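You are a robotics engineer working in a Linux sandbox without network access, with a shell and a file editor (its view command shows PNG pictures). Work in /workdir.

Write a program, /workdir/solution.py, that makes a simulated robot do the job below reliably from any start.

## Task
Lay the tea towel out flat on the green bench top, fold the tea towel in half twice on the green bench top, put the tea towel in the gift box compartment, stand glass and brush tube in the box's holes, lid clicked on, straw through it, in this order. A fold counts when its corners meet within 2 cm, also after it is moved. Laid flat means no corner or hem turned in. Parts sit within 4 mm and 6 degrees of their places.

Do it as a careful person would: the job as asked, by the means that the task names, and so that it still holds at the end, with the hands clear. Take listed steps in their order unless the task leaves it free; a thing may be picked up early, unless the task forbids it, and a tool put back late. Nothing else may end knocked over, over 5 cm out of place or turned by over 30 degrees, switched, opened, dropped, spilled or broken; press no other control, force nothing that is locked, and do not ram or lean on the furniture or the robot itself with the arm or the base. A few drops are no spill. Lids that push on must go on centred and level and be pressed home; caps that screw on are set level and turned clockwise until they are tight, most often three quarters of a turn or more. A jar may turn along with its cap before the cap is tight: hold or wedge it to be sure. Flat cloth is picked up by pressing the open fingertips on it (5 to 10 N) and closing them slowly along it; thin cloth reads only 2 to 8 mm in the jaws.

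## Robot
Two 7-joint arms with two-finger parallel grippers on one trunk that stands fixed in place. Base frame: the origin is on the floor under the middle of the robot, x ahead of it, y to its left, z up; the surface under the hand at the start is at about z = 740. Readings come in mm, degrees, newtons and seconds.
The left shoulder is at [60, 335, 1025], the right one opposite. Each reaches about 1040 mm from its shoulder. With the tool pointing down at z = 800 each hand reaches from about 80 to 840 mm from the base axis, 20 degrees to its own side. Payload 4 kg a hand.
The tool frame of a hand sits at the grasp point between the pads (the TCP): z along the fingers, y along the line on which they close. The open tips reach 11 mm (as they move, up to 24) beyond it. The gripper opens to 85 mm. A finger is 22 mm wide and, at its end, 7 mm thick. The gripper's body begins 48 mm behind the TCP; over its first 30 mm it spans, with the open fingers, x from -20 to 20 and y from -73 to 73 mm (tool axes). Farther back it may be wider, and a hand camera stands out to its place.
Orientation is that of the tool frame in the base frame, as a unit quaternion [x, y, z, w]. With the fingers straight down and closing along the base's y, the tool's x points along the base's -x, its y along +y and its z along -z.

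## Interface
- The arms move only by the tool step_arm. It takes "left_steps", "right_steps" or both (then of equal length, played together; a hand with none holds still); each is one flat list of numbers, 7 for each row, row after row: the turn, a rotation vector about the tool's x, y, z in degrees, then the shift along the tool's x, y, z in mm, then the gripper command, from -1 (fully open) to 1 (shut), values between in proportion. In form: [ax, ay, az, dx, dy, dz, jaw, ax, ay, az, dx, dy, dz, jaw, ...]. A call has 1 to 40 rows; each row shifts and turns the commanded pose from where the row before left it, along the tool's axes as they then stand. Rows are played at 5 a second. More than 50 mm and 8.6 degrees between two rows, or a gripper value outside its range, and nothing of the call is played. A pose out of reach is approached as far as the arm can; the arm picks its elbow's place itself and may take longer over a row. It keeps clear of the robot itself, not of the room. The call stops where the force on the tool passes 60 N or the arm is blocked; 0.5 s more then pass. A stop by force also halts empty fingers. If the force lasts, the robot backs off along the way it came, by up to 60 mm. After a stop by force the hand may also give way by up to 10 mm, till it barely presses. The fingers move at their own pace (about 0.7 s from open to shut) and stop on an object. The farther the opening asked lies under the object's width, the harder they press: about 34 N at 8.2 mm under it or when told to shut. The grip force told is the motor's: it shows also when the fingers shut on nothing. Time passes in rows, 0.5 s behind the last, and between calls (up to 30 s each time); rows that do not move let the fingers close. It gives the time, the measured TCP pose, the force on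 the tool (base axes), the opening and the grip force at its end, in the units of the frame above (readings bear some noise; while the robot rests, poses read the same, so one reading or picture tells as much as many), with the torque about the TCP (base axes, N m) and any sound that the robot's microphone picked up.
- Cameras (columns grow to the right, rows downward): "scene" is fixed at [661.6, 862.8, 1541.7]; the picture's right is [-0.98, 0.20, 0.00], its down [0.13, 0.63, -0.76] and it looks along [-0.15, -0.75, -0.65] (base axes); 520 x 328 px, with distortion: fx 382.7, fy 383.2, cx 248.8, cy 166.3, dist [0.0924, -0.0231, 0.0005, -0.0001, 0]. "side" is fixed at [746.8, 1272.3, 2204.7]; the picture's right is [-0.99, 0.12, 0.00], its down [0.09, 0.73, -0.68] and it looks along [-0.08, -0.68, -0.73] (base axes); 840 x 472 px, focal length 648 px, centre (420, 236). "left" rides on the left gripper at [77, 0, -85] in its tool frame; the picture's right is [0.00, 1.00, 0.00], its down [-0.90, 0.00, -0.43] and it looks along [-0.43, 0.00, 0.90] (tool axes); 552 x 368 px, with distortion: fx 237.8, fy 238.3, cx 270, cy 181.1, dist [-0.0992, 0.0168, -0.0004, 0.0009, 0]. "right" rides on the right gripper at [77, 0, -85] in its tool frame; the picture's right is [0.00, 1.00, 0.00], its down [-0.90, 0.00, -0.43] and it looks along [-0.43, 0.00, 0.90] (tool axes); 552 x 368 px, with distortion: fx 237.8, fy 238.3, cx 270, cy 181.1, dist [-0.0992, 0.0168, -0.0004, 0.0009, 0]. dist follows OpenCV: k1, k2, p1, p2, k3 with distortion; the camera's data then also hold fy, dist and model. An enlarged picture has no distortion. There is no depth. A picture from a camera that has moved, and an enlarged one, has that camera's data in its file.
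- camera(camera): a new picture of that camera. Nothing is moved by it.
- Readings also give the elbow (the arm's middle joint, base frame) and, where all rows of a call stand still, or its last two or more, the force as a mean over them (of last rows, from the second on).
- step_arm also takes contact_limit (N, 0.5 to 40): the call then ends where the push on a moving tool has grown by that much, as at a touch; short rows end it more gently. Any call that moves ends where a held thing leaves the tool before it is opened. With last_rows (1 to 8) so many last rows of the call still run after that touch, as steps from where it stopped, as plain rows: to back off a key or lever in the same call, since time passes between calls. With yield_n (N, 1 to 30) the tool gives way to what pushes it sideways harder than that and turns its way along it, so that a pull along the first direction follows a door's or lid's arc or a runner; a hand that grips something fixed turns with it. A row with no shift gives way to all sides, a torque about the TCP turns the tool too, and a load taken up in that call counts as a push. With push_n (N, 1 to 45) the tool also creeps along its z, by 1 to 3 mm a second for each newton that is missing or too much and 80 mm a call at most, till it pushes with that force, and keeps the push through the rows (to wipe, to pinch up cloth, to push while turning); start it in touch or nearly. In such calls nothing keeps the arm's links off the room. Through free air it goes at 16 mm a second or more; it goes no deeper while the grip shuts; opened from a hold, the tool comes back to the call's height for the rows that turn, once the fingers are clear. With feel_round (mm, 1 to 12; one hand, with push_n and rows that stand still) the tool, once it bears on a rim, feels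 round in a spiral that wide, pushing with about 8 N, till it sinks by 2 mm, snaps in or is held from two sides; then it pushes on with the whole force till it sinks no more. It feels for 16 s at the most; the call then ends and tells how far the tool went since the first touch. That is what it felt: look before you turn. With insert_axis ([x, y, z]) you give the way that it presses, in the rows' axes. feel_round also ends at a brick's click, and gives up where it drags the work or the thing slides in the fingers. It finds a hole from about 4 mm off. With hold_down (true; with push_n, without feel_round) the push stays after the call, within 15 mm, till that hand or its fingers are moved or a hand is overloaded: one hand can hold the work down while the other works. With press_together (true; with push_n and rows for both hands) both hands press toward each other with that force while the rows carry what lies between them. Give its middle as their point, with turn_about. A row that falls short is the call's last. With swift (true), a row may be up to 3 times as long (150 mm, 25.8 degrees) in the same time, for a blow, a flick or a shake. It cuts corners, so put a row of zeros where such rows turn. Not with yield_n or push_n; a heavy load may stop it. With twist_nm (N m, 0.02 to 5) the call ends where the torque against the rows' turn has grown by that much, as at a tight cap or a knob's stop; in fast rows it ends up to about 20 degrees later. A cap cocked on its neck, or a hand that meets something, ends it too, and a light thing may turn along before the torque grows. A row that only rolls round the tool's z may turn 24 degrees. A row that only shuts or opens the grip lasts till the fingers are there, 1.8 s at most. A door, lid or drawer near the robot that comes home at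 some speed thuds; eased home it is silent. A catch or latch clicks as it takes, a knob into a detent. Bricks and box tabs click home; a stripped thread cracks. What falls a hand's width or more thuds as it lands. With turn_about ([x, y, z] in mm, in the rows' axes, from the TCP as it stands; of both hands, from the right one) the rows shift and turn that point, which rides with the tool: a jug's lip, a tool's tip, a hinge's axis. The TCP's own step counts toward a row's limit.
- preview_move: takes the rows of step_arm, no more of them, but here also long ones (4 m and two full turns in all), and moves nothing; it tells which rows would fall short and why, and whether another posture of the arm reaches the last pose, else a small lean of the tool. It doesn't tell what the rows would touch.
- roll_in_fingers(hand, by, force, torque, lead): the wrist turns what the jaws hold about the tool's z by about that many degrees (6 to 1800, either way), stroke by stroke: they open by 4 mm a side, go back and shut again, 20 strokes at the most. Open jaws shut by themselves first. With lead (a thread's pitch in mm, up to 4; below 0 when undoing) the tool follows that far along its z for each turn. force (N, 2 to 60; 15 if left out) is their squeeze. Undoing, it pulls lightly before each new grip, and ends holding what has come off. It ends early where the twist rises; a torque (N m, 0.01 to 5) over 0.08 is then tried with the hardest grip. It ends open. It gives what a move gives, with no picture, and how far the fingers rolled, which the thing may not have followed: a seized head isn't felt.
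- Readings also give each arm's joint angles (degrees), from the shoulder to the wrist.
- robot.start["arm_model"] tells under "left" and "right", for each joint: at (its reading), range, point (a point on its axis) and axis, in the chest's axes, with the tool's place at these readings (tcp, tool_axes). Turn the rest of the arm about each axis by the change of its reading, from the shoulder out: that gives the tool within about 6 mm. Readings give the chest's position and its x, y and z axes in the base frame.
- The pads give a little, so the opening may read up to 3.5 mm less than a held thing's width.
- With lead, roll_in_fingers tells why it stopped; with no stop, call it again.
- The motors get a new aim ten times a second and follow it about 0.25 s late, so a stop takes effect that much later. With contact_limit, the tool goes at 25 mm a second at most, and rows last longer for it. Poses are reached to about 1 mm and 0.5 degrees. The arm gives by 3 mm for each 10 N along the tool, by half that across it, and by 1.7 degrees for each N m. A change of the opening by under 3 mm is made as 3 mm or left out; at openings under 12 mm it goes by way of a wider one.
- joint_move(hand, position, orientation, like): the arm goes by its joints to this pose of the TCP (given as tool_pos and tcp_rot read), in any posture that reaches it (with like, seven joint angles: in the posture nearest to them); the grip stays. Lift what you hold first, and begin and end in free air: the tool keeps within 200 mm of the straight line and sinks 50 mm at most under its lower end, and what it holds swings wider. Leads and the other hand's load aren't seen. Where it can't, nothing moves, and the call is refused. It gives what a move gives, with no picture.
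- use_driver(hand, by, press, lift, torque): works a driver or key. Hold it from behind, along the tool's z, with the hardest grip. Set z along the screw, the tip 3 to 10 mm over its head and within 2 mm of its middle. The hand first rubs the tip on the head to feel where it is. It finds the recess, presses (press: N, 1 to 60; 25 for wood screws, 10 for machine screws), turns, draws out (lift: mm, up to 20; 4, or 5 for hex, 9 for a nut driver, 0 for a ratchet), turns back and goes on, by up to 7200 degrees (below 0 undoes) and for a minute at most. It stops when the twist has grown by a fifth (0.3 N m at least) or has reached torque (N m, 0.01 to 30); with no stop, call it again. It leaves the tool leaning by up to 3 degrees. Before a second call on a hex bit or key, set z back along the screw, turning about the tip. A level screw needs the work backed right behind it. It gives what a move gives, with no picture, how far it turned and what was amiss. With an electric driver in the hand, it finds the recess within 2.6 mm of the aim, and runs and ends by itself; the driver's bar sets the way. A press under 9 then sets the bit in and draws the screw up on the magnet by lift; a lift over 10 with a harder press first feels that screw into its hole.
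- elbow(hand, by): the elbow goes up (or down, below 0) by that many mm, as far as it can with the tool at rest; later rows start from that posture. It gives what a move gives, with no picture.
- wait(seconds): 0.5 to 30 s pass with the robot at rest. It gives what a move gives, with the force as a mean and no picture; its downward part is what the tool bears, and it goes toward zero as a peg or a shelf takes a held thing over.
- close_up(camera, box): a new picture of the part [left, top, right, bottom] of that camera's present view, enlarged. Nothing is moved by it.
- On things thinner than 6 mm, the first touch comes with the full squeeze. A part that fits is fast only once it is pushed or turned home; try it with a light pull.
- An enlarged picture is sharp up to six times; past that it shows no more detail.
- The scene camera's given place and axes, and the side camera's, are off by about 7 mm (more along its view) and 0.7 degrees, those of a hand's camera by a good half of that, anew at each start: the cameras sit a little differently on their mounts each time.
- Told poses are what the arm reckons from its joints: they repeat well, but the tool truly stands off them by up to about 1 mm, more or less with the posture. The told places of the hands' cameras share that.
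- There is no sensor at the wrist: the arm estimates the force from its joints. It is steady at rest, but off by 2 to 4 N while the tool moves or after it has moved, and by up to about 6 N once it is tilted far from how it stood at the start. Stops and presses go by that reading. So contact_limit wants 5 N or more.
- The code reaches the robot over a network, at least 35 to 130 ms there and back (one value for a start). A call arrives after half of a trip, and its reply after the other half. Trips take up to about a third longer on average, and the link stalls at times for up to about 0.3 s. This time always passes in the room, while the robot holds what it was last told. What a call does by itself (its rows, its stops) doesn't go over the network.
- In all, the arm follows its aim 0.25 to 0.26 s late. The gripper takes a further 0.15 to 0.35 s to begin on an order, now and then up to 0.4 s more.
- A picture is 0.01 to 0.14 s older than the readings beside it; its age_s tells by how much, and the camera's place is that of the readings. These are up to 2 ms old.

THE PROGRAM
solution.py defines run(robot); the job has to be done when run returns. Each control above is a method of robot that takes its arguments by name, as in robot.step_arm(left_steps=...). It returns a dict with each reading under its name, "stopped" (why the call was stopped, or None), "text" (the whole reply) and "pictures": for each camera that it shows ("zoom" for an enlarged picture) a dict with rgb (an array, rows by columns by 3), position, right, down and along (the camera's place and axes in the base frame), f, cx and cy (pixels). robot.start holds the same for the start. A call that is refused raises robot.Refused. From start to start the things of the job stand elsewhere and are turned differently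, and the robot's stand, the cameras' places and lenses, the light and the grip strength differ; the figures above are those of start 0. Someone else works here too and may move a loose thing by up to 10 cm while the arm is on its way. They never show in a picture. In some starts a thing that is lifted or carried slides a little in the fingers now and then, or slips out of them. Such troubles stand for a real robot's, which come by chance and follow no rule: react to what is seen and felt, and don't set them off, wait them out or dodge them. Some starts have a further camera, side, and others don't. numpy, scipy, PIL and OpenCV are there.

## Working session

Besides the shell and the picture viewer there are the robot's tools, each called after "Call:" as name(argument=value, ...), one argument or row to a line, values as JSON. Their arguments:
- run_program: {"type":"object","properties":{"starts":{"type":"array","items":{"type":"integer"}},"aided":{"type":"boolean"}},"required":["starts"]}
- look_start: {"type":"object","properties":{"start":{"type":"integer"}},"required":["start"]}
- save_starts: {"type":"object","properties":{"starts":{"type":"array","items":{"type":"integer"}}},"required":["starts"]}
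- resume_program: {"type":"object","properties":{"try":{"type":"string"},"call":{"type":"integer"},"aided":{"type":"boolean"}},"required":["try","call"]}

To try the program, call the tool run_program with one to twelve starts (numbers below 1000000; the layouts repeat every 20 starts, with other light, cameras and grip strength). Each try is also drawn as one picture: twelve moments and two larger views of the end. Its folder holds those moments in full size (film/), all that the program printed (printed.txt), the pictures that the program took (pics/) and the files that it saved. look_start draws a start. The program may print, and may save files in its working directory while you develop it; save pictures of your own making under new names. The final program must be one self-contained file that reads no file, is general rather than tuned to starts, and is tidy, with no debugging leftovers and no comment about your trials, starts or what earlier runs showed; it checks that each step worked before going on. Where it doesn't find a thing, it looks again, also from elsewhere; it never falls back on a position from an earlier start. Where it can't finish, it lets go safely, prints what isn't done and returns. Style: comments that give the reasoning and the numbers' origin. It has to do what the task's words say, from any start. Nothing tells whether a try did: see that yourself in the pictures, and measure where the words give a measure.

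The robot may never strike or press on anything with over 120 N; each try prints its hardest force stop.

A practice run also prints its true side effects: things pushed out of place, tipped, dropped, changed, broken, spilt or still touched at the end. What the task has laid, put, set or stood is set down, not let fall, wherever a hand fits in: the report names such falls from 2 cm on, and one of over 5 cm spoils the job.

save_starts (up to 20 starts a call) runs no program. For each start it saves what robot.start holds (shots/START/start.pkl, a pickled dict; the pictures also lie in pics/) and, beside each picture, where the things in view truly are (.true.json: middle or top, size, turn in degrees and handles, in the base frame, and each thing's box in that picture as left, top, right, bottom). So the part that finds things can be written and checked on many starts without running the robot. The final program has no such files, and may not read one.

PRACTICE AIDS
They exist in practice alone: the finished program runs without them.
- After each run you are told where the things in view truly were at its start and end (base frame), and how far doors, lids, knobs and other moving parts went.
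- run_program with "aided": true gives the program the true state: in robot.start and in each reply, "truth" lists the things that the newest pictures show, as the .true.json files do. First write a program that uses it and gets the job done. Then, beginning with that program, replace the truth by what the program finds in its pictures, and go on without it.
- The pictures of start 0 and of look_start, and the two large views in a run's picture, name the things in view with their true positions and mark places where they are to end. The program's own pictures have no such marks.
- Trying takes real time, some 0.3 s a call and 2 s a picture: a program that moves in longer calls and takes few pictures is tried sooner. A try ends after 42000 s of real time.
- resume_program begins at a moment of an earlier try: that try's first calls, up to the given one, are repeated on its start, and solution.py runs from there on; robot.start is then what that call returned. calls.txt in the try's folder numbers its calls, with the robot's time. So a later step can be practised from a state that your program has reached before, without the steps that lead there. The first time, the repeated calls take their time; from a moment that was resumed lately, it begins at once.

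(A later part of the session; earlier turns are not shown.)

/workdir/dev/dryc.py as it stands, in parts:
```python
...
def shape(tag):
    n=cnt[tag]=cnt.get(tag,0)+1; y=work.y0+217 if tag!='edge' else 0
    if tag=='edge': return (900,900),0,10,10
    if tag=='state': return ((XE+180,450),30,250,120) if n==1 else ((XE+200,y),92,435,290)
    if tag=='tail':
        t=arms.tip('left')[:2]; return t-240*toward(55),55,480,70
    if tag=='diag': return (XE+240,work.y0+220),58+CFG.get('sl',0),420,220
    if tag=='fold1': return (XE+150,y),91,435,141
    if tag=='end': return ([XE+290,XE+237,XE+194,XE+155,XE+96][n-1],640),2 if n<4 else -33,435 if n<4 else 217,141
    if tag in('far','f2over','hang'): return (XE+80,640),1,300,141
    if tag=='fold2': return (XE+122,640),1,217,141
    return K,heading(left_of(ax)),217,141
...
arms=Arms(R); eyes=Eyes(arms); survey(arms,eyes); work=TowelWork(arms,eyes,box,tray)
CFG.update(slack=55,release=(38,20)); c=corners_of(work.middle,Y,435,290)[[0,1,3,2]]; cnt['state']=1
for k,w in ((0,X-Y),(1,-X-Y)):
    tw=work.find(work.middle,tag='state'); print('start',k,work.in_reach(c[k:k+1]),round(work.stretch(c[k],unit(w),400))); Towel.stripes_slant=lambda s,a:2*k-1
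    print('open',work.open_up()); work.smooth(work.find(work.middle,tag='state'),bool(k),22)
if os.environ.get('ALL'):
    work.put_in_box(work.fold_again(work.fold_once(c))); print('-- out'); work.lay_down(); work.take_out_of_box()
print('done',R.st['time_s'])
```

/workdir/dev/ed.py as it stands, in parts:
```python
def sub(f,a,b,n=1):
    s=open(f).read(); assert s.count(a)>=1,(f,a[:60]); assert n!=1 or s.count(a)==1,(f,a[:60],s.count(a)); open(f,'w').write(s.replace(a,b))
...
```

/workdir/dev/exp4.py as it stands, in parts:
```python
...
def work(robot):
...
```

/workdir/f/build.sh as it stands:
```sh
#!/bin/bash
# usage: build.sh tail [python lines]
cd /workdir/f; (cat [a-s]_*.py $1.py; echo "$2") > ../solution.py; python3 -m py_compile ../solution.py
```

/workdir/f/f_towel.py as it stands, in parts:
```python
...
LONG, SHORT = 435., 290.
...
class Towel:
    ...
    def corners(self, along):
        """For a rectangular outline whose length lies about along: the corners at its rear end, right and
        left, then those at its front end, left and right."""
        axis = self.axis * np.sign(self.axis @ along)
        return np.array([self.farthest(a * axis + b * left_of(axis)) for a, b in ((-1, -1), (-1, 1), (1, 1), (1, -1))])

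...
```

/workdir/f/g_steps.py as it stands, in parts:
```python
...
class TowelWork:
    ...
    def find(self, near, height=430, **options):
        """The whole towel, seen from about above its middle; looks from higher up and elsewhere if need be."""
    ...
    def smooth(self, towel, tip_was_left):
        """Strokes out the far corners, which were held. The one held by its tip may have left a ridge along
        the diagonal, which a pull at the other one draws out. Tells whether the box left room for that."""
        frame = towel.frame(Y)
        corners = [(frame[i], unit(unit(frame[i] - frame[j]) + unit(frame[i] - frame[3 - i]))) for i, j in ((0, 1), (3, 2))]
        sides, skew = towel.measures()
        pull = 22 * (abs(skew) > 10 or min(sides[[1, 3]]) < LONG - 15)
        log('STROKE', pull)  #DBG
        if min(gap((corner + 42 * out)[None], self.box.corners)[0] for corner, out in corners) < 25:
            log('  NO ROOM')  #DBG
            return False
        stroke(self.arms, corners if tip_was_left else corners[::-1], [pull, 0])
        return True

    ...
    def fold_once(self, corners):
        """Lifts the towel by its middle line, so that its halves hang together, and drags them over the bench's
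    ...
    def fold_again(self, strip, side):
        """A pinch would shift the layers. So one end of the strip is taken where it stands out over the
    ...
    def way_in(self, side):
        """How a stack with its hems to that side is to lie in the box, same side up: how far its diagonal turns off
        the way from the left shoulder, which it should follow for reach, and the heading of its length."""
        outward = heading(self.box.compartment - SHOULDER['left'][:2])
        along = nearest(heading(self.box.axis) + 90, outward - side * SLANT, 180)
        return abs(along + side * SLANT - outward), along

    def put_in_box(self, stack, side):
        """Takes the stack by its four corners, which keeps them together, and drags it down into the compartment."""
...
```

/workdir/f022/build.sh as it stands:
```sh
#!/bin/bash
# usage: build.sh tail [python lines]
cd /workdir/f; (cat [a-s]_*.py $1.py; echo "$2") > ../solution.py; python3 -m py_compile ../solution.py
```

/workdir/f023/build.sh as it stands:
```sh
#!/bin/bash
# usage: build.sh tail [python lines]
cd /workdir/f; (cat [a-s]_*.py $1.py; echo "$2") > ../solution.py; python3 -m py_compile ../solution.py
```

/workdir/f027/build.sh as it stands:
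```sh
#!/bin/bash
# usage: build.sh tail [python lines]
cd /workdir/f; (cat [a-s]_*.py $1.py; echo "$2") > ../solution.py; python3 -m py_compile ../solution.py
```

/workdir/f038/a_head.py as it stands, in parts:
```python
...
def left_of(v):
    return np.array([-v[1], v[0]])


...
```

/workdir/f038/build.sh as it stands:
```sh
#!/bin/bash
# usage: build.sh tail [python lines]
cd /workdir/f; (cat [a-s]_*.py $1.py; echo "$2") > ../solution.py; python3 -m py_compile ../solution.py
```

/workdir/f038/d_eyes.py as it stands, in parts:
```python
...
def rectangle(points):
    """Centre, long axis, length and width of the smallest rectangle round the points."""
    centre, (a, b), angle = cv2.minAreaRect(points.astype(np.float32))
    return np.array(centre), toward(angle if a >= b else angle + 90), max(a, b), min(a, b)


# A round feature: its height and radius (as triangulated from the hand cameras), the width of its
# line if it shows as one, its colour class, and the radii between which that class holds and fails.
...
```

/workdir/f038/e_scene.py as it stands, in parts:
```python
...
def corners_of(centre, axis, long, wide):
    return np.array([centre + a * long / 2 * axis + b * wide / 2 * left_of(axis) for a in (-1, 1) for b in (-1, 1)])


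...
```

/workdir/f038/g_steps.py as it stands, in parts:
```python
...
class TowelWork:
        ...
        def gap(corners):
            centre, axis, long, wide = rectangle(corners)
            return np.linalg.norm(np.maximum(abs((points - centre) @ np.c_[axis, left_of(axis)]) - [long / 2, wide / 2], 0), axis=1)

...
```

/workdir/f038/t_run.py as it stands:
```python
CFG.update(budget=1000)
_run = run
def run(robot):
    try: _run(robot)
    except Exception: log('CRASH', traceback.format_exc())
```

```bash
cd /workdir; cat > /tmp/e.py <<'E'
exec(open('/workdir/dev/ed.py').read())
sub('/workdir/f/d_eyes.py',"# A round feature: its height",'''def gap(points, corners):
    """How far each point lies outside the rectangle with these corners."""
    centre, axis, long, wide = rectangle(corners)
    return np.linalg.norm(np.maximum(abs((points - centre) @ np.c_[axis, left_of(axis)]) - [long / 2, wide / 2], 0), axis=1)


# A round feature: its height''')
f='/workdir/dev/dryc.py'
sub(f,"2 if n<4 else -33","2 if n<4 else -33*side")
sub(f,"CFG.update(slack=55,release=(38,20)); ","side=min((1,-1),key=work.way_in); print('side',side,work.way_in(side)); ")
sub(f,"work.smooth(work.find(work.middle,tag='state'),bool(k),22)","work.smooth(work.find(work.middle,tag='state'),bool(k))")
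sub(f,"work.put_in_box(work.fold_again(work.fold_once(c)))","work.stripes_in_box=lambda f=work.stripes_in_box:(f(),corners_of(K,X,220,135))[1]; work.put_in_box(work.fold_again(work.fold_once(c+eval(os.environ.get('DR','0'))),side),side)")
E
python3 /tmp/e.py; f/build.sh t_run; cat dev/lp.py | head; cat dev/fake.py | head -70; for L in 0 4 10 18 8; do echo == $L; ALL=1 timeout 500 python3 dev/dryc.py $L q 2>&1 | tail -12; done
```

```text
import pickle,sys,glob
exec(''.join(open(f).read() for f in sorted(glob.glob('/workdir/f/[a-s]_*.py'))))
np.set_printoptions(suppress=True,precision=1,linewidth=200)
log=print
def load(f):
    d=pickle.load(open(f[:-4]+'.pkl','rb')); d['data']['rgb']=cv2.imread(f[:-4]+'.png')[...,::-1]
    return Picture(d['data'],d['mount'],d['gain']),d
"""dry run: checks rows and reach with the kinematic model; truth is static"""
import sys, pickle, json, numpy as np
sys.path.insert(0,'/workdir/dev'); sys.path.insert(0,'/workdir')
from kin import *
class Fake:
    class Refused(Exception): pass
    def __init__(s,i,things=None):
        s.start=pickle.load(open(f'/workdir/shots/{i}/start.pkl','rb')); T={}
        for c in s.start['pictures']:
            for t in json.load(open(f'/workdir/shots/{i}/pics/000_{c}.true.json'))['things']: T[t['name']]=t
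        s.start['truth']=list(T.values()); s.T=T; s.st=dict(s.start)
        s.p={h:(np.array(s.st[h+'_tool_pos']),Rot.from_quat(s.st[h+'_tcp_rot'])) for h in('left','right')}
    def step_arm(s,**k):
        for h in s.p:
            if h+'_steps' in k:
                R_=np.reshape(k[h+'_steps'],(-1,7)); assert len(R_)<=40; p,R=s.p[h]; q=np.array(s.st[h+'_joint angles'])
                for i,r in enumerate(R_):
                    assert np.linalg.norm(r[:3])<=8.6 and np.linalg.norm(r[3:6])<=50,r
                    p=p+R.apply(r[3:6]); R=R*Rot.from_rotvec(r[:3],degrees=True)
                    if i%4==3 or i==len(R_)-1:
                        q,e=ik(h,p,R,q)
                        if e>2: print('unreachable',h,p.round(),e.round(),q.round())
                s.st[h+'_gripper_width']=max(3,(1-R_[-1][6])*42.5)
                s.p[h]=p,R; s.st[h+'_tool_pos']=p.round(1).tolist(); s.st[h+'_tcp_rot']=R.as_quat().tolist(); s.st[h+'_joint angles']=q.tolist()
        s.st['time_s']+=len(R_)*.2+.6
        return dict(s.st)
    def joint_move(s,hand,position,orientation,like):
        R=Rot.from_quat(orientation); q,e=ik(hand,np.array(position,float),R,np.array(S['arm_model'][hand]['at']))
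        s.p[hand]=np.array(position,float),R; s.st[hand+'_tool_pos']=list(position); s.st[hand+'_tcp_rot']=list(orientation); s.st[hand+'_joint angles']=q.tolist(); print('JOINT MOVE',hand,q.round())
        return dict(s.st)
    def camera(s,**k):
        s.T['tea towel']['own_corners']=s.seq.pop(0) if s.seq else s.T['tea towel']['own_corners']
        return dict(s.st)
    def close_up(s,**k): return dict(s.st)
== 0
side -1 (4.359243516733699, -3.179830119864235)
start 0 [ True] 481
open False
Traceback (most recent call last):
  File "/workdir/dev/dryc.py", line 49, in <module>
    print('open',work.open_up()); work.smooth(work.find(work.middle,tag='state'),bool(k))
                                  ~~~~~~~~~~~^^^^^^^^^^^^^^^^^^^^^^^^^^^^^^^^^^^^^^^^^^^^
  File "<string>", line 1074, in smooth
  File "<string>", line 853, in stroke
TypeError: can't multiply sequence by non-int of type 'numpy.bool'
== 4
side -1 (15.578021510432176, 19.440034828176195)
start 0 [ True] 481
open False
Traceback (most recent call last):
  File "/workdir/dev/dryc.py", line 49, in <module>
    print('open',work.open_up()); work.smooth(work.find(work.middle,tag='state'),bool(k))
                                  ~~~~~~~~~~~^^^^^^^^^^^^^^^^^^^^^^^^^^^^^^^^^^^^^^^^^^^^
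  File "<string>", line 1074, in smooth
  File "<string>", line 853, in stroke
TypeError: can't multiply sequence by non-int of type 'numpy.bool'
== 10
side -1 (10.379233799180781, -3.179830119864235)
start 0 [ True] 481
open False
Traceback (most recent call last):
  File "/workdir/dev/dryc.py", line 49, in <module>
    print('open',work.open_up()); work.smooth(work.find(work.middle,tag='state'),bool(k))
                                  ~~~~~~~~~~~^^^^^^^^^^^^^^^^^^^^^^^^^^^^^^^^^^^^^^^^^^^^
  File "<string>", line 1074, in smooth
  File "<string>", line 853, in stroke
TypeError: can't multiply sequence by non-int of type 'numpy.bool'
== 18
side -1 (23.411915807002217, 20.924501744921173)
JOINT MOVE left [-4. 15. -4. 79.  1. 86. -0.]
start 0 [ True] 481
open False
Traceback (most recent call last):
  File "/workdir/dev/dryc.py", line 49, in <module>
    print('open',work.open_up()); work.smooth(work.find(work.middle,tag='state'),bool(k))
                                  ~~~~~~~~~~~^^^^^^^^^^^^^^^^^^^^^^^^^^^^^^^^^^^^^^^^^^^^
  File "<string>", line 1074, in smooth
  File "<string>", line 853, in stroke
TypeError: can't multiply sequence by non-int of type 'numpy.bool'
== 8
side 1 (19.18131564107845, -78.6900675259798)
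start 0 [ True] 481
open False
Traceback (most recent call last):
  File "/workdir/dev/dryc.py", line 49, in <module>
    print('open',work.open_up()); work.smooth(work.find(work.middle,tag='state'),bool(k))
                                  ~~~~~~~~~~~^^^^^^^^^^^^^^^^^^^^^^^^^^^^^^^^^^^^^^^^^^^^
  File "<string>", line 1074, in smooth
  File "<string>", line 853, in stroke
TypeError: can't multiply sequence by non-int of type 'numpy.bool'
```

```bash
cd /workdir; cat > /tmp/e.py <<'E'
exec(open('/workdir/dev/ed.py').read())
sub('/workdir/f/g_steps.py',"pull = 22 * (abs(skew) > 10 or min(sides[[1, 3]]) < LONG - 15)","pull = 22 if abs(skew) > 10 or min(sides[[1, 3]]) < LONG - 15 else 0")
E
python3 /tmp/e.py; f/build.sh t_run; for L in 0 4 10 18 8 16 19 6; do echo == $L; ALL=1 DR="[50,55]" timeout 500 python3 dev/dryc.py $L q 2>&1 | grep -vE '^(start|open|JOINT)' | tail -12; done
```

```text
== 0
side -1 (4.359243516733699, -3.179830119864235)
-- out
done 350.8000000000001
== 4
side -1 (15.578021510432176, 19.440034828176195)
-- out
done 348.0000000000001
== 10
side -1 (10.379233799180781, -3.179830119864235)
-- out
done 353.00000000000006
== 18
side -1 (23.411915807002217, 20.924501744921173)
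-- out
done 354.2000000000001
== 8
side 1 (19.18131564107845, -78.6900675259798)
-- out
done 354.20000000000005
== 16
side -1 (13.516568108791319, -3.179830119864235)
-- out
done 343.80000000000007
== 19
side -1 (1.4368539633932507, 3.179830119864235)
-- out
done 345.0
== 6
side -1 (24.988974961847866, 26.565051177077976)
-- out
done 346.40000000000003
```

```bash
cd /workdir; sed -i 's/budget=1000/budget=900/' f/t_run.py; f/build.sh t_run; cp -r f f039
```

```text
(no output)
```

Call:
run_program(
  starts=[601,602,604,606,608,609,610,612,613,614,617,619],
  aided=true,
)

```text
start 601: the program ran to its end; ended at 517 s after 265 calls; force stops 0; side effects: none; picture: runs/039_start601/film.png
truly, at the start (base frame, mm): tea towel middle [424.0, 399.0, 760.0], its own corners [[540.0, 507.0, 751.0], [529.0, 403.0, 754.0], [305.0, 335.0, 741.0], [460.0, 445.0, 791.0]], 23% lying open; green bench top top [630.0, 230.0, 740.0], turned 90.0 degrees; gift box compartment top [624.0, -17.0, 744.0], turned 0.0 degrees; gift box middle [588.0, -17.0, 760.0], turned 0.0 degrees; gift glass middle [314.0, -31.0, 801.0], turned 89.0 degrees; short steel straw middle [313.0, -101.0, 822.0], turned 89.0 degrees; green brush tube middle [312.0, -157.0, 801.0], turned 89.0 degrees; dark gift lid middle [314.0, 51.0, 753.0], turned 89.0 degrees; narrow parts tray middle [313.0, -49.0, 754.0], turned -91.0 degrees
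truly, at the end (base frame, mm): tea towel middle [618.0, -17.0, 748.0], its own corners [[548.0, 89.0, 747.0], [545.0, 88.0, 746.0], [543.0, 78.0, 758.0], [546.0, 75.0, 749.0]], 27% lying open; green bench top top [630.0, 230.0, 740.0], turned 90.0 degrees; gift box compartment top [624.0, -17.0, 744.0], turned 0.0 degrees; gift box middle [588.0, -17.0, 760.0], turned 0.0 degrees; gift glass middle [478.0, -112.0, 800.0], turned 99.0 degrees; short steel straw middle [477.0, -112.0, 826.0], turned 100.0 degrees; green brush tube middle [478.0, -33.0, 800.0], turned 100.0 degrees; dark gift lid middle [478.0, -112.0, 855.0], turned 100.0 degrees; narrow parts tray middle [313.0, -49.0, 754.0], turned -91.0 degrees
The gift box is packed.

start 602: the program ran to its end; ended at 445 s after 240 calls; force stops 0; side effects: none; picture: runs/039_start602/film.png
truly, at the start (base frame, mm): tea towel middle [440.0, 440.0, 765.0], its own corners [[537.0, 543.0, 748.0], [520.0, 448.0, 742.0], [348.0, 357.0, 741.0], [416.0, 488.0, 788.0]], 19% lying open; green bench top top [630.0, 280.0, 740.0], turned 90.0 degrees; gift box compartment top [649.0, 102.0, 744.0], turned 43.0 degrees; gift box middle [623.0, 77.0, 760.0], turned 43.0 degrees; gift glass middle [305.0, 35.0, 801.0], turned 87.0 degrees; short steel straw middle [301.0, -35.0, 822.0], turned 87.0 degrees; green brush tube middle [299.0, -91.0, 801.0], turned 87.0 degrees; dark gift lid middle [309.0, 117.0, 753.0], turned 87.0 degrees; narrow parts tray middle [304.0, 17.0, 754.0], turned -93.0 degrees
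truly, at the end (base frame, mm): tea towel middle [644.0, 84.0, 748.0], its own corners [[519.0, 122.0, 747.0], [528.0, 117.0, 748.0], [527.0, 117.0, 751.0], [535.0, 110.0, 758.0]], 27% lying open; green bench top top [630.0, 280.0, 740.0], turned 90.0 degrees; gift box compartment top [650.0, 101.0, 744.0], turned 43.0 degrees; gift box middle [623.0, 77.0, 760.0], turned 43.0 degrees; gift glass middle [608.0, -67.0, 800.0], turned 104.0 degrees; short steel straw middle [608.0, -68.0, 826.0], turned 101.0 degrees; green brush tube middle [554.0, -9.0, 800.0], turned 101.0 degrees; dark gift lid middle [608.0, -68.0, 857.0], turned 104.0 degrees
The gift box is packed.

start 604: the program ran to its end; ended at 659 s after 313 calls; force stops 0; side effects: none; picture: runs/039_start604/film.png
truly, at the start (base frame, mm): tea towel middle [502.0, 482.0, 760.0], its own corners [[609.0, 583.0, 765.0], [577.0, 494.0, 743.0], [408.0, 396.0, 741.0], [581.0, 525.0, 775.0]], 22% lying open; green bench top top [680.0, 280.0, 740.0], turned 90.0 degrees; gift box compartment top [653.0, -5.0, 744.0], turned -71.0 degrees; gift box middle [641.0, 29.0, 760.0], turned -71.0 degrees; gift glass middle [366.0, -47.0, 801.0], turned 89.0 degrees; short steel straw middle [365.0, -117.0, 822.0], turned 89.0 degrees; green brush tube middle [364.0, -173.0, 801.0], turned 89.0 degrees; dark gift lid middle [368.0, 35.0, 753.0], turned 89.0 degrees; narrow parts tray middle [366.0, -65.0, 754.0], turned -91.0 degrees
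truly, at the end (base frame, mm): tea towel middle [658.0, 6.0, 748.0], its own corners [[537.0, 32.0, 749.0], [533.0, 31.0, 745.0], [540.0, 35.0, 752.0], [538.0, 34.0, 750.0]], 27% lying open; green bench top top [680.0, 280.0, 740.0], turned 90.0 degrees; gift box compartment top [655.0, -3.0, 744.0], turned -71.0 degrees; gift box middle [643.0, 31.0, 760.0], turned -71.0 degrees; gift glass middle [517.0, 103.0, 800.0], turned 99.0 degrees; short steel straw middle [399.0, -142.0, 754.0], turned 167.0 degrees; green brush tube middle [593.0, 129.0, 800.0], turned 101.0 degrees; dark gift lid middle [517.0, 103.0, 857.0], turned 94.0 degrees; narrow parts tray middle [366.0, -65.0, 754.0], turned -91.0 degrees
Stopped, as the straw could not be gripped. Not done: the straw through the lid.

start 606: the program ran to its end; ended at 511 s after 258 calls; force stops 0; side effects: none; picture: runs/039_start606/film.png
truly, at the start (base frame, mm): tea towel middle [412.0, 457.0, 762.0], its own corners [[502.0, 553.0, 743.0], [499.0, 468.0, 741.0], [313.0, 367.0, 741.0], [459.0, 485.0, 771.0]], 22% lying open; green bench top top [630.0, 280.0, 740.0], turned 90.0 degrees; gift box compartment top [581.0, 8.0, 744.0], turned -64.0 degrees; gift box middle [565.0, 40.0, 760.0], turned -64.0 degrees; gift glass middle [302.0, -25.0, 801.0], turned 91.0 degrees; short steel straw middle [303.0, -95.0, 822.0], turned 91.0 degrees; green brush tube middle [303.0, -151.0, 801.0], turned 91.0 degrees; dark gift lid middle [301.0, 57.0, 753.0], turned 91.0 degrees; narrow parts tray middle [302.0, -43.0, 754.0], turned -89.0 degrees
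truly, at the end (base frame, mm): tea towel middle [581.0, 17.0, 748.0], its own corners [[457.0, 41.0, 748.0], [458.0, 43.0, 747.0], [463.0, 38.0, 755.0], [461.0, 36.0, 749.0]], 26% lying open; green bench top top [630.0, 280.0, 740.0], turned 90.0 degrees; gift box compartment top [582.0, 8.0, 744.0], turned -64.0 degrees; gift box middle [566.0, 41.0, 760.0], turned -64.0 degrees; gift glass middle [434.0, 98.0, 800.0], turned 100.0 degrees; short steel straw middle [434.0, 97.0, 826.0], turned 99.0 degrees; green brush tube middle [505.0, 134.0, 800.0], turned 100.0 degrees; dark gift lid middle [434.0, 97.0, 857.0], turned 99.0 degrees; narrow parts tray middle [302.0, -43.0, 754.0], turned -89.0 degrees
The gift box is packed.

start 608: the program ran to its end; ended at 1147 s after 498 calls; force stops 0; side effects: none; picture: runs/039_start608/film.png
truly, at the start (base frame, mm): tea towel middle [455.0, 444.0, 768.0], its own corners [[553.0, 548.0, 760.0], [540.0, 455.0, 747.0], [389.0, 351.0, 741.0], [433.0, 521.0, 775.0]], 18% lying open; green bench top top [630.0, 230.0, 740.0], turned 90.0 degrees; gift box compartment top [709.0, 21.0, 744.0], turned 11.0 degrees; gift box middle [674.0, 14.0, 760.0], turned 11.0 degrees; gift glass middle [317.0, -59.0, 801.0], turned 91.0 degrees; short steel straw middle [318.0, -129.0, 822.0], turned 91.0 degrees; green brush tube middle [319.0, -185.0, 801.0], turned 91.0 degrees; dark gift lid middle [315.0, 23.0, 753.0], turned 91.0 degrees; narrow parts tray middle [317.0, -77.0, 754.0], turned -89.0 degrees
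truly, at the end (base frame, mm): tea towel middle [703.0, 13.0, 748.0], its own corners [[608.0, 98.0, 755.0], [612.0, 101.0, 756.0], [611.0, 92.0, 755.0], [639.0, 74.0, 766.0]], 26% lying open; green bench top top [630.0, 230.0, 740.0], turned 90.0 degrees; gift box compartment top [710.0, 21.0, 744.0], turned 11.0 degrees; gift box middle [674.0, 14.0, 760.0], turned 11.0 degrees; gift glass middle [586.0, -101.0, 800.0], turned 101.0 degrees; short steel straw middle [586.0, -100.0, 826.0], turned 109.0 degrees; green brush tube middle [569.0, -22.0, 800.0], turned 105.0 degrees; dark gift lid middle [586.0, -101.0, 855.0], turned 102.0 degrees
The gift box is packed.

start 609: the program ran to its end; ended at 403 s after 218 calls; force stops 0; side effects: none; picture: runs/039_start609/film.png
truly, at the start (base frame, mm): tea towel middle [489.0, 417.0, 761.0], its own corners [[629.0, 481.0, 751.0], [611.0, 406.0, 741.0], [372.0, 345.0, 741.0], [468.0, 497.0, 754.0]], 23% lying open; green bench top top [630.0, 230.0, 740.0], turned 90.0 degrees; gift box compartment top [547.0, 77.0, 744.0], turned 93.0 degrees; gift box middle [549.0, 41.0, 760.0], turned 93.0 degrees; gift glass middle [324.0, -96.0, 801.0], turned 90.0 degrees; short steel straw middle [325.0, -166.0, 822.0], turned 90.0 degrees; green brush tube middle [325.0, -222.0, 801.0], turned 90.0 degrees; dark gift lid middle [324.0, -14.0, 753.0], turned 90.0 degrees; narrow parts tray middle [324.0, -114.0, 754.0], turned -90.0 degrees
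truly, at the end (base frame, mm): tea towel middle [551.0, 89.0, 748.0], its own corners [[443.0, 152.0, 751.0], [451.0, 155.0, 752.0], [447.0, 157.0, 749.0], [453.0, 155.0, 749.0]], 25% lying open; green bench top top [630.0, 230.0, 740.0], turned 90.0 degrees; gift box compartment top [547.0, 76.0, 744.0], turned 93.0 degrees; gift box middle [549.0, 40.0, 760.0], turned 93.0 degrees; gift glass middle [651.0, -65.0, 800.0], turned 129.0 degrees; short steel straw middle [651.0, -65.0, 826.0], turned 129.0 degrees; green brush tube middle [571.0, -69.0, 800.0], turned 100.0 degrees; dark gift lid middle [651.0, -65.0, 855.0], turned 129.0 degrees; narrow parts tray middle [325.0, -114.0, 754.0], turned -90.0 degrees
The gift box is packed.

start 610: the program ran to its end; ended at 402 s after 216 calls; force stops 0; side effects: none; picture: runs/039_start610/film.png
truly, at the start (base frame, mm): tea towel middle [373.0, 376.0, 764.0], its own corners [[433.0, 502.0, 755.0], [477.0, 387.0, 741.0], [287.0, 290.0, 741.0], [412.0, 370.0, 763.0]], 21% lying open; green bench top top [630.0, 230.0, 740.0], turned 90.0 degrees; gift box compartment top [537.0, -181.0, 744.0], turned -94.0 degrees; gift box middle [539.0, -145.0, 760.0], turned -94.0 degrees; gift glass middle [303.0, -33.0, 801.0], turned 92.0 degrees; short steel straw middle [305.0, -103.0, 822.0], turned 92.0 degrees; green brush tube middle [307.0, -158.0, 801.0], turned 92.0 degrees; dark gift lid middle [300.0, 49.0, 753.0], turned 92.0 degrees; narrow parts tray middle [303.0, -51.0, 754.0], turned -88.0 degrees
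truly, at the end (base frame, mm): tea towel middle [541.0, -171.0, 751.0], its own corners [[440.0, -101.0, 753.0], [447.0, -98.0, 753.0], [441.0, -91.0, 748.0], [447.0, -98.0, 751.0]], 25% lying open; green bench top top [630.0, 230.0, 740.0], turned 90.0 degrees; gift box compartment top [538.0, -179.0, 744.0], turned -95.0 degrees; gift box middle [541.0, -144.0, 760.0], turned -95.0 degrees; gift glass middle [456.0, -27.0, 800.0], turned 100.0 degrees; short steel straw middle [456.0, -26.0, 826.0], turned 100.0 degrees; green brush tube middle [534.0, -32.0, 800.0], turned 100.0 degrees; dark gift lid middle [455.0, -26.0, 857.0], turned 102.0 degrees; narrow parts tray middle [304.0, -51.0, 754.0], turned -88.0 degrees
The gift box is packed.

start 612: the program ran to its end; ended at 378 s after 189 calls; force stops 0; side effects: none; picture: runs/039_start612/film.png
truly, at the start (base frame, mm): tea towel middle [459.0, 380.0, 762.0], its own corners [[592.0, 455.0, 757.0], [560.0, 375.0, 743.0], [359.0, 328.0, 741.0], [433.0, 436.0, 763.0]], 23% lying open; green bench top top [630.0, 230.0, 740.0], turned 90.0 degrees; gift box compartment top [568.0, -44.0, 744.0], turned -72.0 degrees; gift box middle [557.0, -10.0, 760.0], turned -72.0 degrees; gift glass middle [297.0, -73.0, 801.0], turned 92.0 degrees; short steel straw middle [299.0, -143.0, 822.0], turned 92.0 degrees; green brush tube middle [302.0, -199.0, 801.0], turned 92.0 degrees; dark gift lid middle [293.0, 9.0, 753.0], turned 92.0 degrees; narrow parts tray middle [297.0, -91.0, 754.0], turned -88.0 degrees
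truly, at the end (base frame, mm): tea towel middle [565.0, -26.0, 748.0], its own corners [[449.0, 8.0, 754.0], [455.0, 10.0, 757.0], [441.0, 8.0, 745.0], [444.0, 7.0, 749.0]], 27% lying open; green bench top top [630.0, 230.0, 740.0], turned 90.0 degrees; gift box compartment top [565.0, -31.0, 744.0], turned -72.0 degrees; gift box middle [554.0, 3.0, 760.0], turned -72.0 degrees; gift glass middle [428.0, 77.0, 800.0], turned 101.0 degrees; short steel straw middle [299.0, -143.0, 822.0], turned 92.0 degrees; green brush tube middle [504.0, 102.0, 800.0], turned 111.0 degrees; dark gift lid middle [293.0, 9.0, 753.0], turned 92.0 degrees; narrow parts tray middle [297.0, -91.0, 754.0], turned -88.0 degrees
Stopped, as the brush tube does not stand in its place. Not done: the brush tube in its hole; the lid on the glass; the straw through the lid.

start 613: the program ran to its end; ended at 435 s after 219 calls; force stops 0; side effects: none; picture: runs/039_start613/film.png
truly, at the start (base frame, mm): tea towel middle [399.0, 420.0, 763.0], its own corners [[456.0, 535.0, 741.0], [484.0, 442.0, 741.0], [306.0, 312.0, 742.0], [442.0, 476.0, 784.0]], 22% lying open; green bench top top [630.0, 280.0, 740.0], turned 90.0 degrees; gift box compartment top [566.0, 19.0, 744.0], turned -104.0 degrees; gift box middle [575.0, 54.0, 760.0], turned -104.0 degrees; gift glass middle [313.0, 25.0, 801.0], turned 92.0 degrees; short steel straw middle [315.0, -45.0, 822.0], turned 92.0 degrees; green brush tube middle [316.0, -101.0, 801.0], turned 92.0 degrees; dark gift lid middle [311.0, 107.0, 753.0], turned 92.0 degrees; narrow parts tray middle [314.0, 7.0, 754.0], turned -88.0 degrees
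truly, at the end (base frame, mm): tea towel middle [567.0, 25.0, 748.0], its own corners [[482.0, 118.0, 749.0], [484.0, 118.0, 745.0], [490.0, 119.0, 754.0], [500.0, 97.0, 748.0]], 26% lying open; green bench top top [630.0, 280.0, 740.0], turned 90.0 degrees; gift box compartment top [565.0, 19.0, 744.0], turned -104.0 degrees; gift box middle [573.0, 54.0, 760.0], turned -104.0 degrees; gift glass middle [509.0, 184.0, 800.0], turned 100.0 degrees; short steel straw middle [510.0, 183.0, 826.0], turned 100.0 degrees; green brush tube middle [587.0, 165.0, 800.0], turned 100.0 degrees; dark gift lid middle [509.0, 183.0, 857.0], turned 101.0 degrees; narrow parts tray middle [314.0, 7.0, 754.0], turned -88.0 degrees
The gift box is packed.

start 614: the program ran to its end; ended at 660 s after 314 calls; force stops 0; side effects: none; picture: runs/039_start614/film.png
truly, at the start (base frame, mm): tea towel middle [418.0, 414.0, 763.0], its own corners [[509.0, 533.0, 757.0], [511.0, 451.0, 741.0], [336.0, 317.0, 741.0], [471.0, 474.0, 782.0]], 22% lying open; green bench top top [630.0, 230.0, 740.0], turned 90.0 degrees; gift box compartment top [565.0, 40.0, 744.0], turned 114.0 degrees; gift box middle [580.0, 7.0, 760.0], turned 114.0 degrees; gift glass middle [306.0, -44.0, 801.0], turned 96.0 degrees; short steel straw middle [313.0, -114.0, 822.0], turned 96.0 degrees; green brush tube middle [319.0, -170.0, 801.0], turned 96.0 degrees; dark gift lid middle [297.0, 37.0, 753.0], turned 96.0 degrees; narrow parts tray middle [308.0, -62.0, 754.0], turned -84.0 degrees
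truly, at the end (base frame, mm): tea towel middle [562.0, 43.0, 748.0], its own corners [[442.0, 68.0, 756.0], [444.0, 68.0, 747.0], [440.0, 60.0, 747.0], [439.0, 59.0, 745.0]], 27% lying open; green bench top top [630.0, 230.0, 740.0], turned 90.0 degrees; gift box compartment top [566.0, 40.0, 744.0], turned 114.0 degrees; gift box middle [580.0, 7.0, 760.0], turned 114.0 degrees; gift glass middle [713.0, -54.0, 800.0], turned 150.0 degrees; short steel straw middle [714.0, -54.0, 826.0], turned 152.0 degrees; green brush tube middle [640.0, -87.0, 800.0], turned 130.0 degrees; dark gift lid middle [713.0, -54.0, 855.0], turned 151.0 degrees; narrow parts tray middle [308.0, -62.0, 754.0], turned -84.0 degrees
The gift box is packed.

start 617: the program ran to its end; ended at 857 s after 414 calls; force stops 0; side effects: none; picture: runs/039_start617/film.png
truly, at the start (base frame, mm): tea towel middle [469.0, 459.0, 764.0], its own corners [[600.0, 538.0, 751.0], [566.0, 437.0, 741.0], [380.0, 459.0, 742.0], [510.0, 503.0, 779.0]], 21% lying open; green bench top top [630.0, 230.0, 740.0], turned 90.0 degrees; gift box compartment top [573.0, -38.0, 744.0], turned -80.0 degrees; gift box middle [567.0, -2.0, 760.0], turned -80.0 degrees; gift glass middle [304.0, -61.0, 801.0], turned 94.0 degrees; short steel straw middle [309.0, -131.0, 822.0], turned 94.0 degrees; green brush tube middle [313.0, -187.0, 801.0], turned 94.0 degrees; dark gift lid middle [298.0, 21.0, 753.0], turned 94.0 degrees; narrow parts tray middle [305.0, -79.0, 754.0], turned -86.0 degrees
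truly, at the end (base frame, mm): tea towel middle [577.0, -31.0, 748.0], its own corners [[465.0, 21.0, 747.0], [466.0, 20.0, 746.0], [466.0, 23.0, 756.0], [464.0, 23.0, 749.0]], 26% lying open; green bench top top [630.0, 230.0, 740.0], turned 90.0 degrees; gift box compartment top [573.0, -38.0, 744.0], turned -80.0 degrees; gift box middle [567.0, -2.0, 760.0], turned -80.0 degrees; gift glass middle [455.0, 90.0, 800.0], turned 99.0 degrees; short steel straw middle [456.0, 90.0, 826.0], turned 99.0 degrees; green brush tube middle [534.0, 103.0, 800.0], turned 99.0 degrees; dark gift lid middle [455.0, 90.0, 857.0], turned 100.0 degrees; narrow parts tray middle [305.0, -79.0, 754.0], turned -86.0 degrees
The gift box is packed.

start 619: the program ran to its end; ended at 393 s after 214 calls; force stops 0; side effects: none; picture: runs/039_start619/film.png
truly, at the start (base frame, mm): tea towel middle [481.0, 544.0, 763.0], its own corners [[607.0, 625.0, 750.0], [598.0, 544.0, 741.0], [358.0, 498.0, 741.0], [539.0, 574.0, 787.0]], 24% lying open; green bench top top [630.0, 330.0, 740.0], turned 90.0 degrees; gift box compartment top [578.0, 47.0, 744.0], turned -87.0 degrees; gift box middle [576.0, 83.0, 760.0], turned -87.0 degrees; gift glass middle [304.0, 44.0, 801.0], turned 87.0 degrees; short steel straw middle [301.0, -26.0, 822.0], turned 87.0 degrees; green brush tube middle [298.0, -82.0, 801.0], turned 87.0 degrees; dark gift lid middle [309.0, 126.0, 753.0], turned 87.0 degrees; narrow parts tray middle [304.0, 26.0, 754.0], turned -93.0 degrees
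truly, at the end (base frame, mm): tea towel middle [584.0, 59.0, 748.0], its own corners [[481.0, 125.0, 748.0], [489.0, 124.0, 748.0], [474.0, 123.0, 749.0], [483.0, 123.0, 753.0]], 27% lying open; green bench top top [630.0, 330.0, 740.0], turned 90.0 degrees; gift box compartment top [578.0, 47.0, 744.0], turned -88.0 degrees; gift box middle [576.0, 83.0, 760.0], turned -88.0 degrees; gift glass middle [477.0, 190.0, 800.0], turned 101.0 degrees; short steel straw middle [477.0, 189.0, 826.0], turned 103.0 degrees; green brush tube middle [558.0, 193.0, 800.0], turned 100.0 degrees; dark gift lid middle [477.0, 190.0, 857.0], turned 102.0 degrees; narrow parts tray middle [304.0, 26.0, 754.0], turned -93.0 degrees
The gift box is packed.
```

```bash
cd /workdir; for d in runs/039_start*; do echo "== ${d: -3} rounds $(grep -c '^SLANT' $d/log.txt)"; grep -E '^(FOLD1|FOLD2|CLAMPED|BOX|FAILED|CRASH|DONE)' $d/log.txt | cut -c1-150 | sed 's/, /,/g' ; done
```

```text
== 601 rounds 2
FOLD1 444 153 [435,147,443,149] patches [621,551] [[-1.0,-3.0,-1.0],[6.0,11.0,15.0]]
FOLD2 219 151 patch 580 side 1 ['max',23,'xy',12,[[6,0,2],[3,2,1],[-3,2,23],[-5,-4,5]]]
CLAMPED w 5.3 ['max',10,'xy',10,[[-1,5,23],[0,2,21],[-1,-3,25],[3,-4,21]]]
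BOX ['max',16,'xy',14,[[2,6,7],[0,6,6],[-2,-4,18],[0,-8,9]]]
DONE 514.0 real 5005
== 602 rounds 1
FOLD1 445 155 [437,123,444,147] patches [483,589] [[1.0,5.0,-3.0],[3.0,-12.0,1.0]]
FOLD2 216 153 patch 825 side 1 ['max',22,'xy',17,[[8,1,2],[-2,-1,3],[2,0,11],[-8,0,16]]]
CLAMPED w 4.4 ['max',14,'xy',13,[[-5,4,23],[1,0,21],[-1,0,24],[4,-6,21]]]
BOX ['max',23,'xy',20,[[-8,6,7],[0,0,8],[0,0,11],[8,-6,18]]]
DONE 441.8 real 4182
== 604 rounds 2
FAILED the towel slipped out of the fingers ['fold_once','go']
FOLD1 445 157 [442,123,441,149] patches [585,571] [[0.0,-1.0,5.0],[1.0,0.0,-5.0]]
FOLD2 220 151 patch 562 side -1 ['max',10,'xy',5,[[0,1,4],[2,1,1],[-2,-2,10],[0,-1,6]]]
CLAMPED w 5.0 ['max',10,'xy',8,[[0,-2,22],[2,-4,20],[0,4,25],[-1,1,24]]]
BOX ['max',11,'xy',8,[[-1,-2,9],[-4,-2,5],[3,2,12],[1,1,10]]]
== 606 rounds 1
FOLD1 446 154 [432,146,444,147] patches [616,630] [[0.0,4.0,-2.0],[2.0,-9.0,10.0]]
FOLD2 220 150 patch 528 side -1 ['max',10,'xy',7,[[1,-2,4],[-2,-2,2],[0,0,11],[1,4,5]]]
CLAMPED w 4.7 ['max',5,'xy',4,[[-2,0,24],[1,1,21],[-1,1,25],[1,-3,23]]]
BOX ['max',10,'xy',7,[[-2,1,8],[-2,3,7],[2,-1,15],[2,-3,9]]]
DONE 508.0 real 4847
== 608 rounds 8
FOLD1 444 156 [429,146,443,147] patches [438,526] [[2.0,-3.0,-12.0],[2.0,1.0,1.0]]
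FOLD2 216 151 patch 675 side 1 ['max',40,'xy',29,[[6,6,6],[8,3,7],[0,6,8],[-14,-14,33]]]
CLAMPED w 6.2 ['max',26,'xy',24,[[-7,-1,19],[-7,2,21],[-3,-4,21],[17,3,10]]]
BOX ['max',41,'xy',39,[[-10,7,15],[-6,9,16],[-6,0,15],[22,-17,26]]]
DONE 1143.3 real 10736
== 609 rounds 1
FOLD1 446 154 [437,148,440,150] patches [661,564] [[-3.0,-1.0,-1.0],[0.0,6.0,0.0]]
FOLD2 217 156 patch 591 side -1 ['max',15,'xy',15,[[6,3,5],[2,-2,8],[0,-1,3],[-8,-1,4]]]
CLAMPED w 4.9 ['max',13,'xy',12,[[-3,-6,26],[-3,2,27],[0,0,21],[5,4,20]]]
BOX ['max',9,'xy',9,[[-5,-2,11],[2,0,12],[-1,2,9],[4,0,9]]]
DONE 400.6 real 3167
== 610 rounds 1
FOLD1 444 154 [438,147,435,140] patches [666,576] [[-4.0,-2.0,-1.0],[3.0,8.0,2.0]]
FOLD2 220 155 patch 582 side -1 ['max',12,'xy',12,[[6,3,4],[0,-1,8],[0,-2,1],[-6,1,3]]]
CLAMPED w 5.2 ['max',13,'xy',11,[[-2,-5,27],[-2,1,28],[0,1,23],[6,2,20]]]
BOX ['max',13,'xy',11,[[-4,-4,14],[3,0,13],[-3,6,8],[3,-2,11]]]
DONE 397.8 real 3503
== 612 rounds 1
FOLD1 441 157 [431,147,440,146] patches [600,477] [[0.0,-2.0,-6.0],[0.0,1.0,3.0]]
FOLD2 215 151 patch 501 side -1 ['max',19,'xy',11,[[0,1,13],[-6,1,16],[4,-1,1],[2,0,3]]]
CLAMPED w 6.0 ['max',6,'xy',6,[[0,0,23],[2,2,23],[-2,-2,20],[-1,-2,22]]]
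BOX ['max',18,'xy',13,[[2,0,14],[7,2,17],[-6,0,5],[-3,-1,9]]]
== 613 rounds 1
FOLD1 448 153 [443,126,446,149] patches [573,645] [[1.0,5.0,-4.0],[9.0,-11.0,15.0]]
FOLD2 219 151 patch 549 side -1 ['max',25,'xy',25,[[8,-2,5],[4,-2,1],[2,-8,9],[-14,12,4]]]
CLAMPED w 4.7 ['max',26,'xy',22,[[-6,-3,25],[-2,-2,21],[-6,5,27],[15,-1,12]]]
BOX ['max',27,'xy',27,[[-6,5,9],[-6,5,5],[2,6,14],[10,-16,8]]]
DONE 431.8 real 3431
== 614 rounds 4
FOLD1 445 154 [434,149,440,146] patches [488,510] [[1.0,-4.0,6.0],[2.0,-1.0,-7.0]]
FOLD2 219 154 patch 558 side -1 ['max',14,'xy',8,[[-2,-4,12],[-2,-2,3],[2,2,3],[2,4,1]]]
CLAMPED w 4.3 ['max',12,'xy',11,[[-2,5,26],[0,4,23],[0,-4,22],[2,-5,20]]]
BOX ['max',14,'xy',9,[[1,4,16],[2,4,7],[-1,-4,7],[-2,-4,5]]]
DONE 658.6 real 6037
== 617 rounds 3
FAILED the towel slipped out of the fingers ['lay_flat','open_up','lay','go']
FOLD1 445 153 [435,147,441,146] patches [553,524] [[-4.0,-3.0,-1.0],[2.0,8.0,4.0]]
FOLD2 241 186 patch 0 side -1 ['max',177,'xy',177,[[46,2,4],[31,0,9],[48,18,7],[-125,-20,1]]]
FAILED the second fold is askew ['fold_again']
FOLD1 446 153 [435,149,443,149] patches [573,634] [[3.0,6.0,-2.0],[5.0,-5.0,12.0]]
FOLD2 221 152 patch 567 side -1 ['max',15,'xy',8,[[1,0,2],[-4,1,1],[0,-2,15],[4,2,3]]]
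CLAMPED w 4.4 ['max',20,'xy',16,[[-1,0,22],[9,-6,15],[-4,4,26],[-4,2,25]]]
BOX ['max',10,'xy',4,[[0,-1,7],[1,-2,6],[1,1,16],[-1,1,9]]]
DONE 853.1 real 7274
== 619 rounds 1
FOLD1 448 153 [434,147,447,146] patches [618,481] [[0.0,-6.0,-2.0],[0.0,8.0,0.0]]
FOLD2 223 153 patch 688 side -1 ['max',16,'xy',16,[[0,0,3],[-8,0,4],[8,1,3],[1,0,10]]]
CLAMPED w 5.1 ['max',19,'xy',16,[[0,0,20],[6,4,17],[-6,-6,27],[-2,1,25]]]
BOX ['max',15,'xy',15,[[-2,1,8],[8,0,8],[-8,-1,9],[2,-1,13]]]
DONE 389.9 real 3569
```

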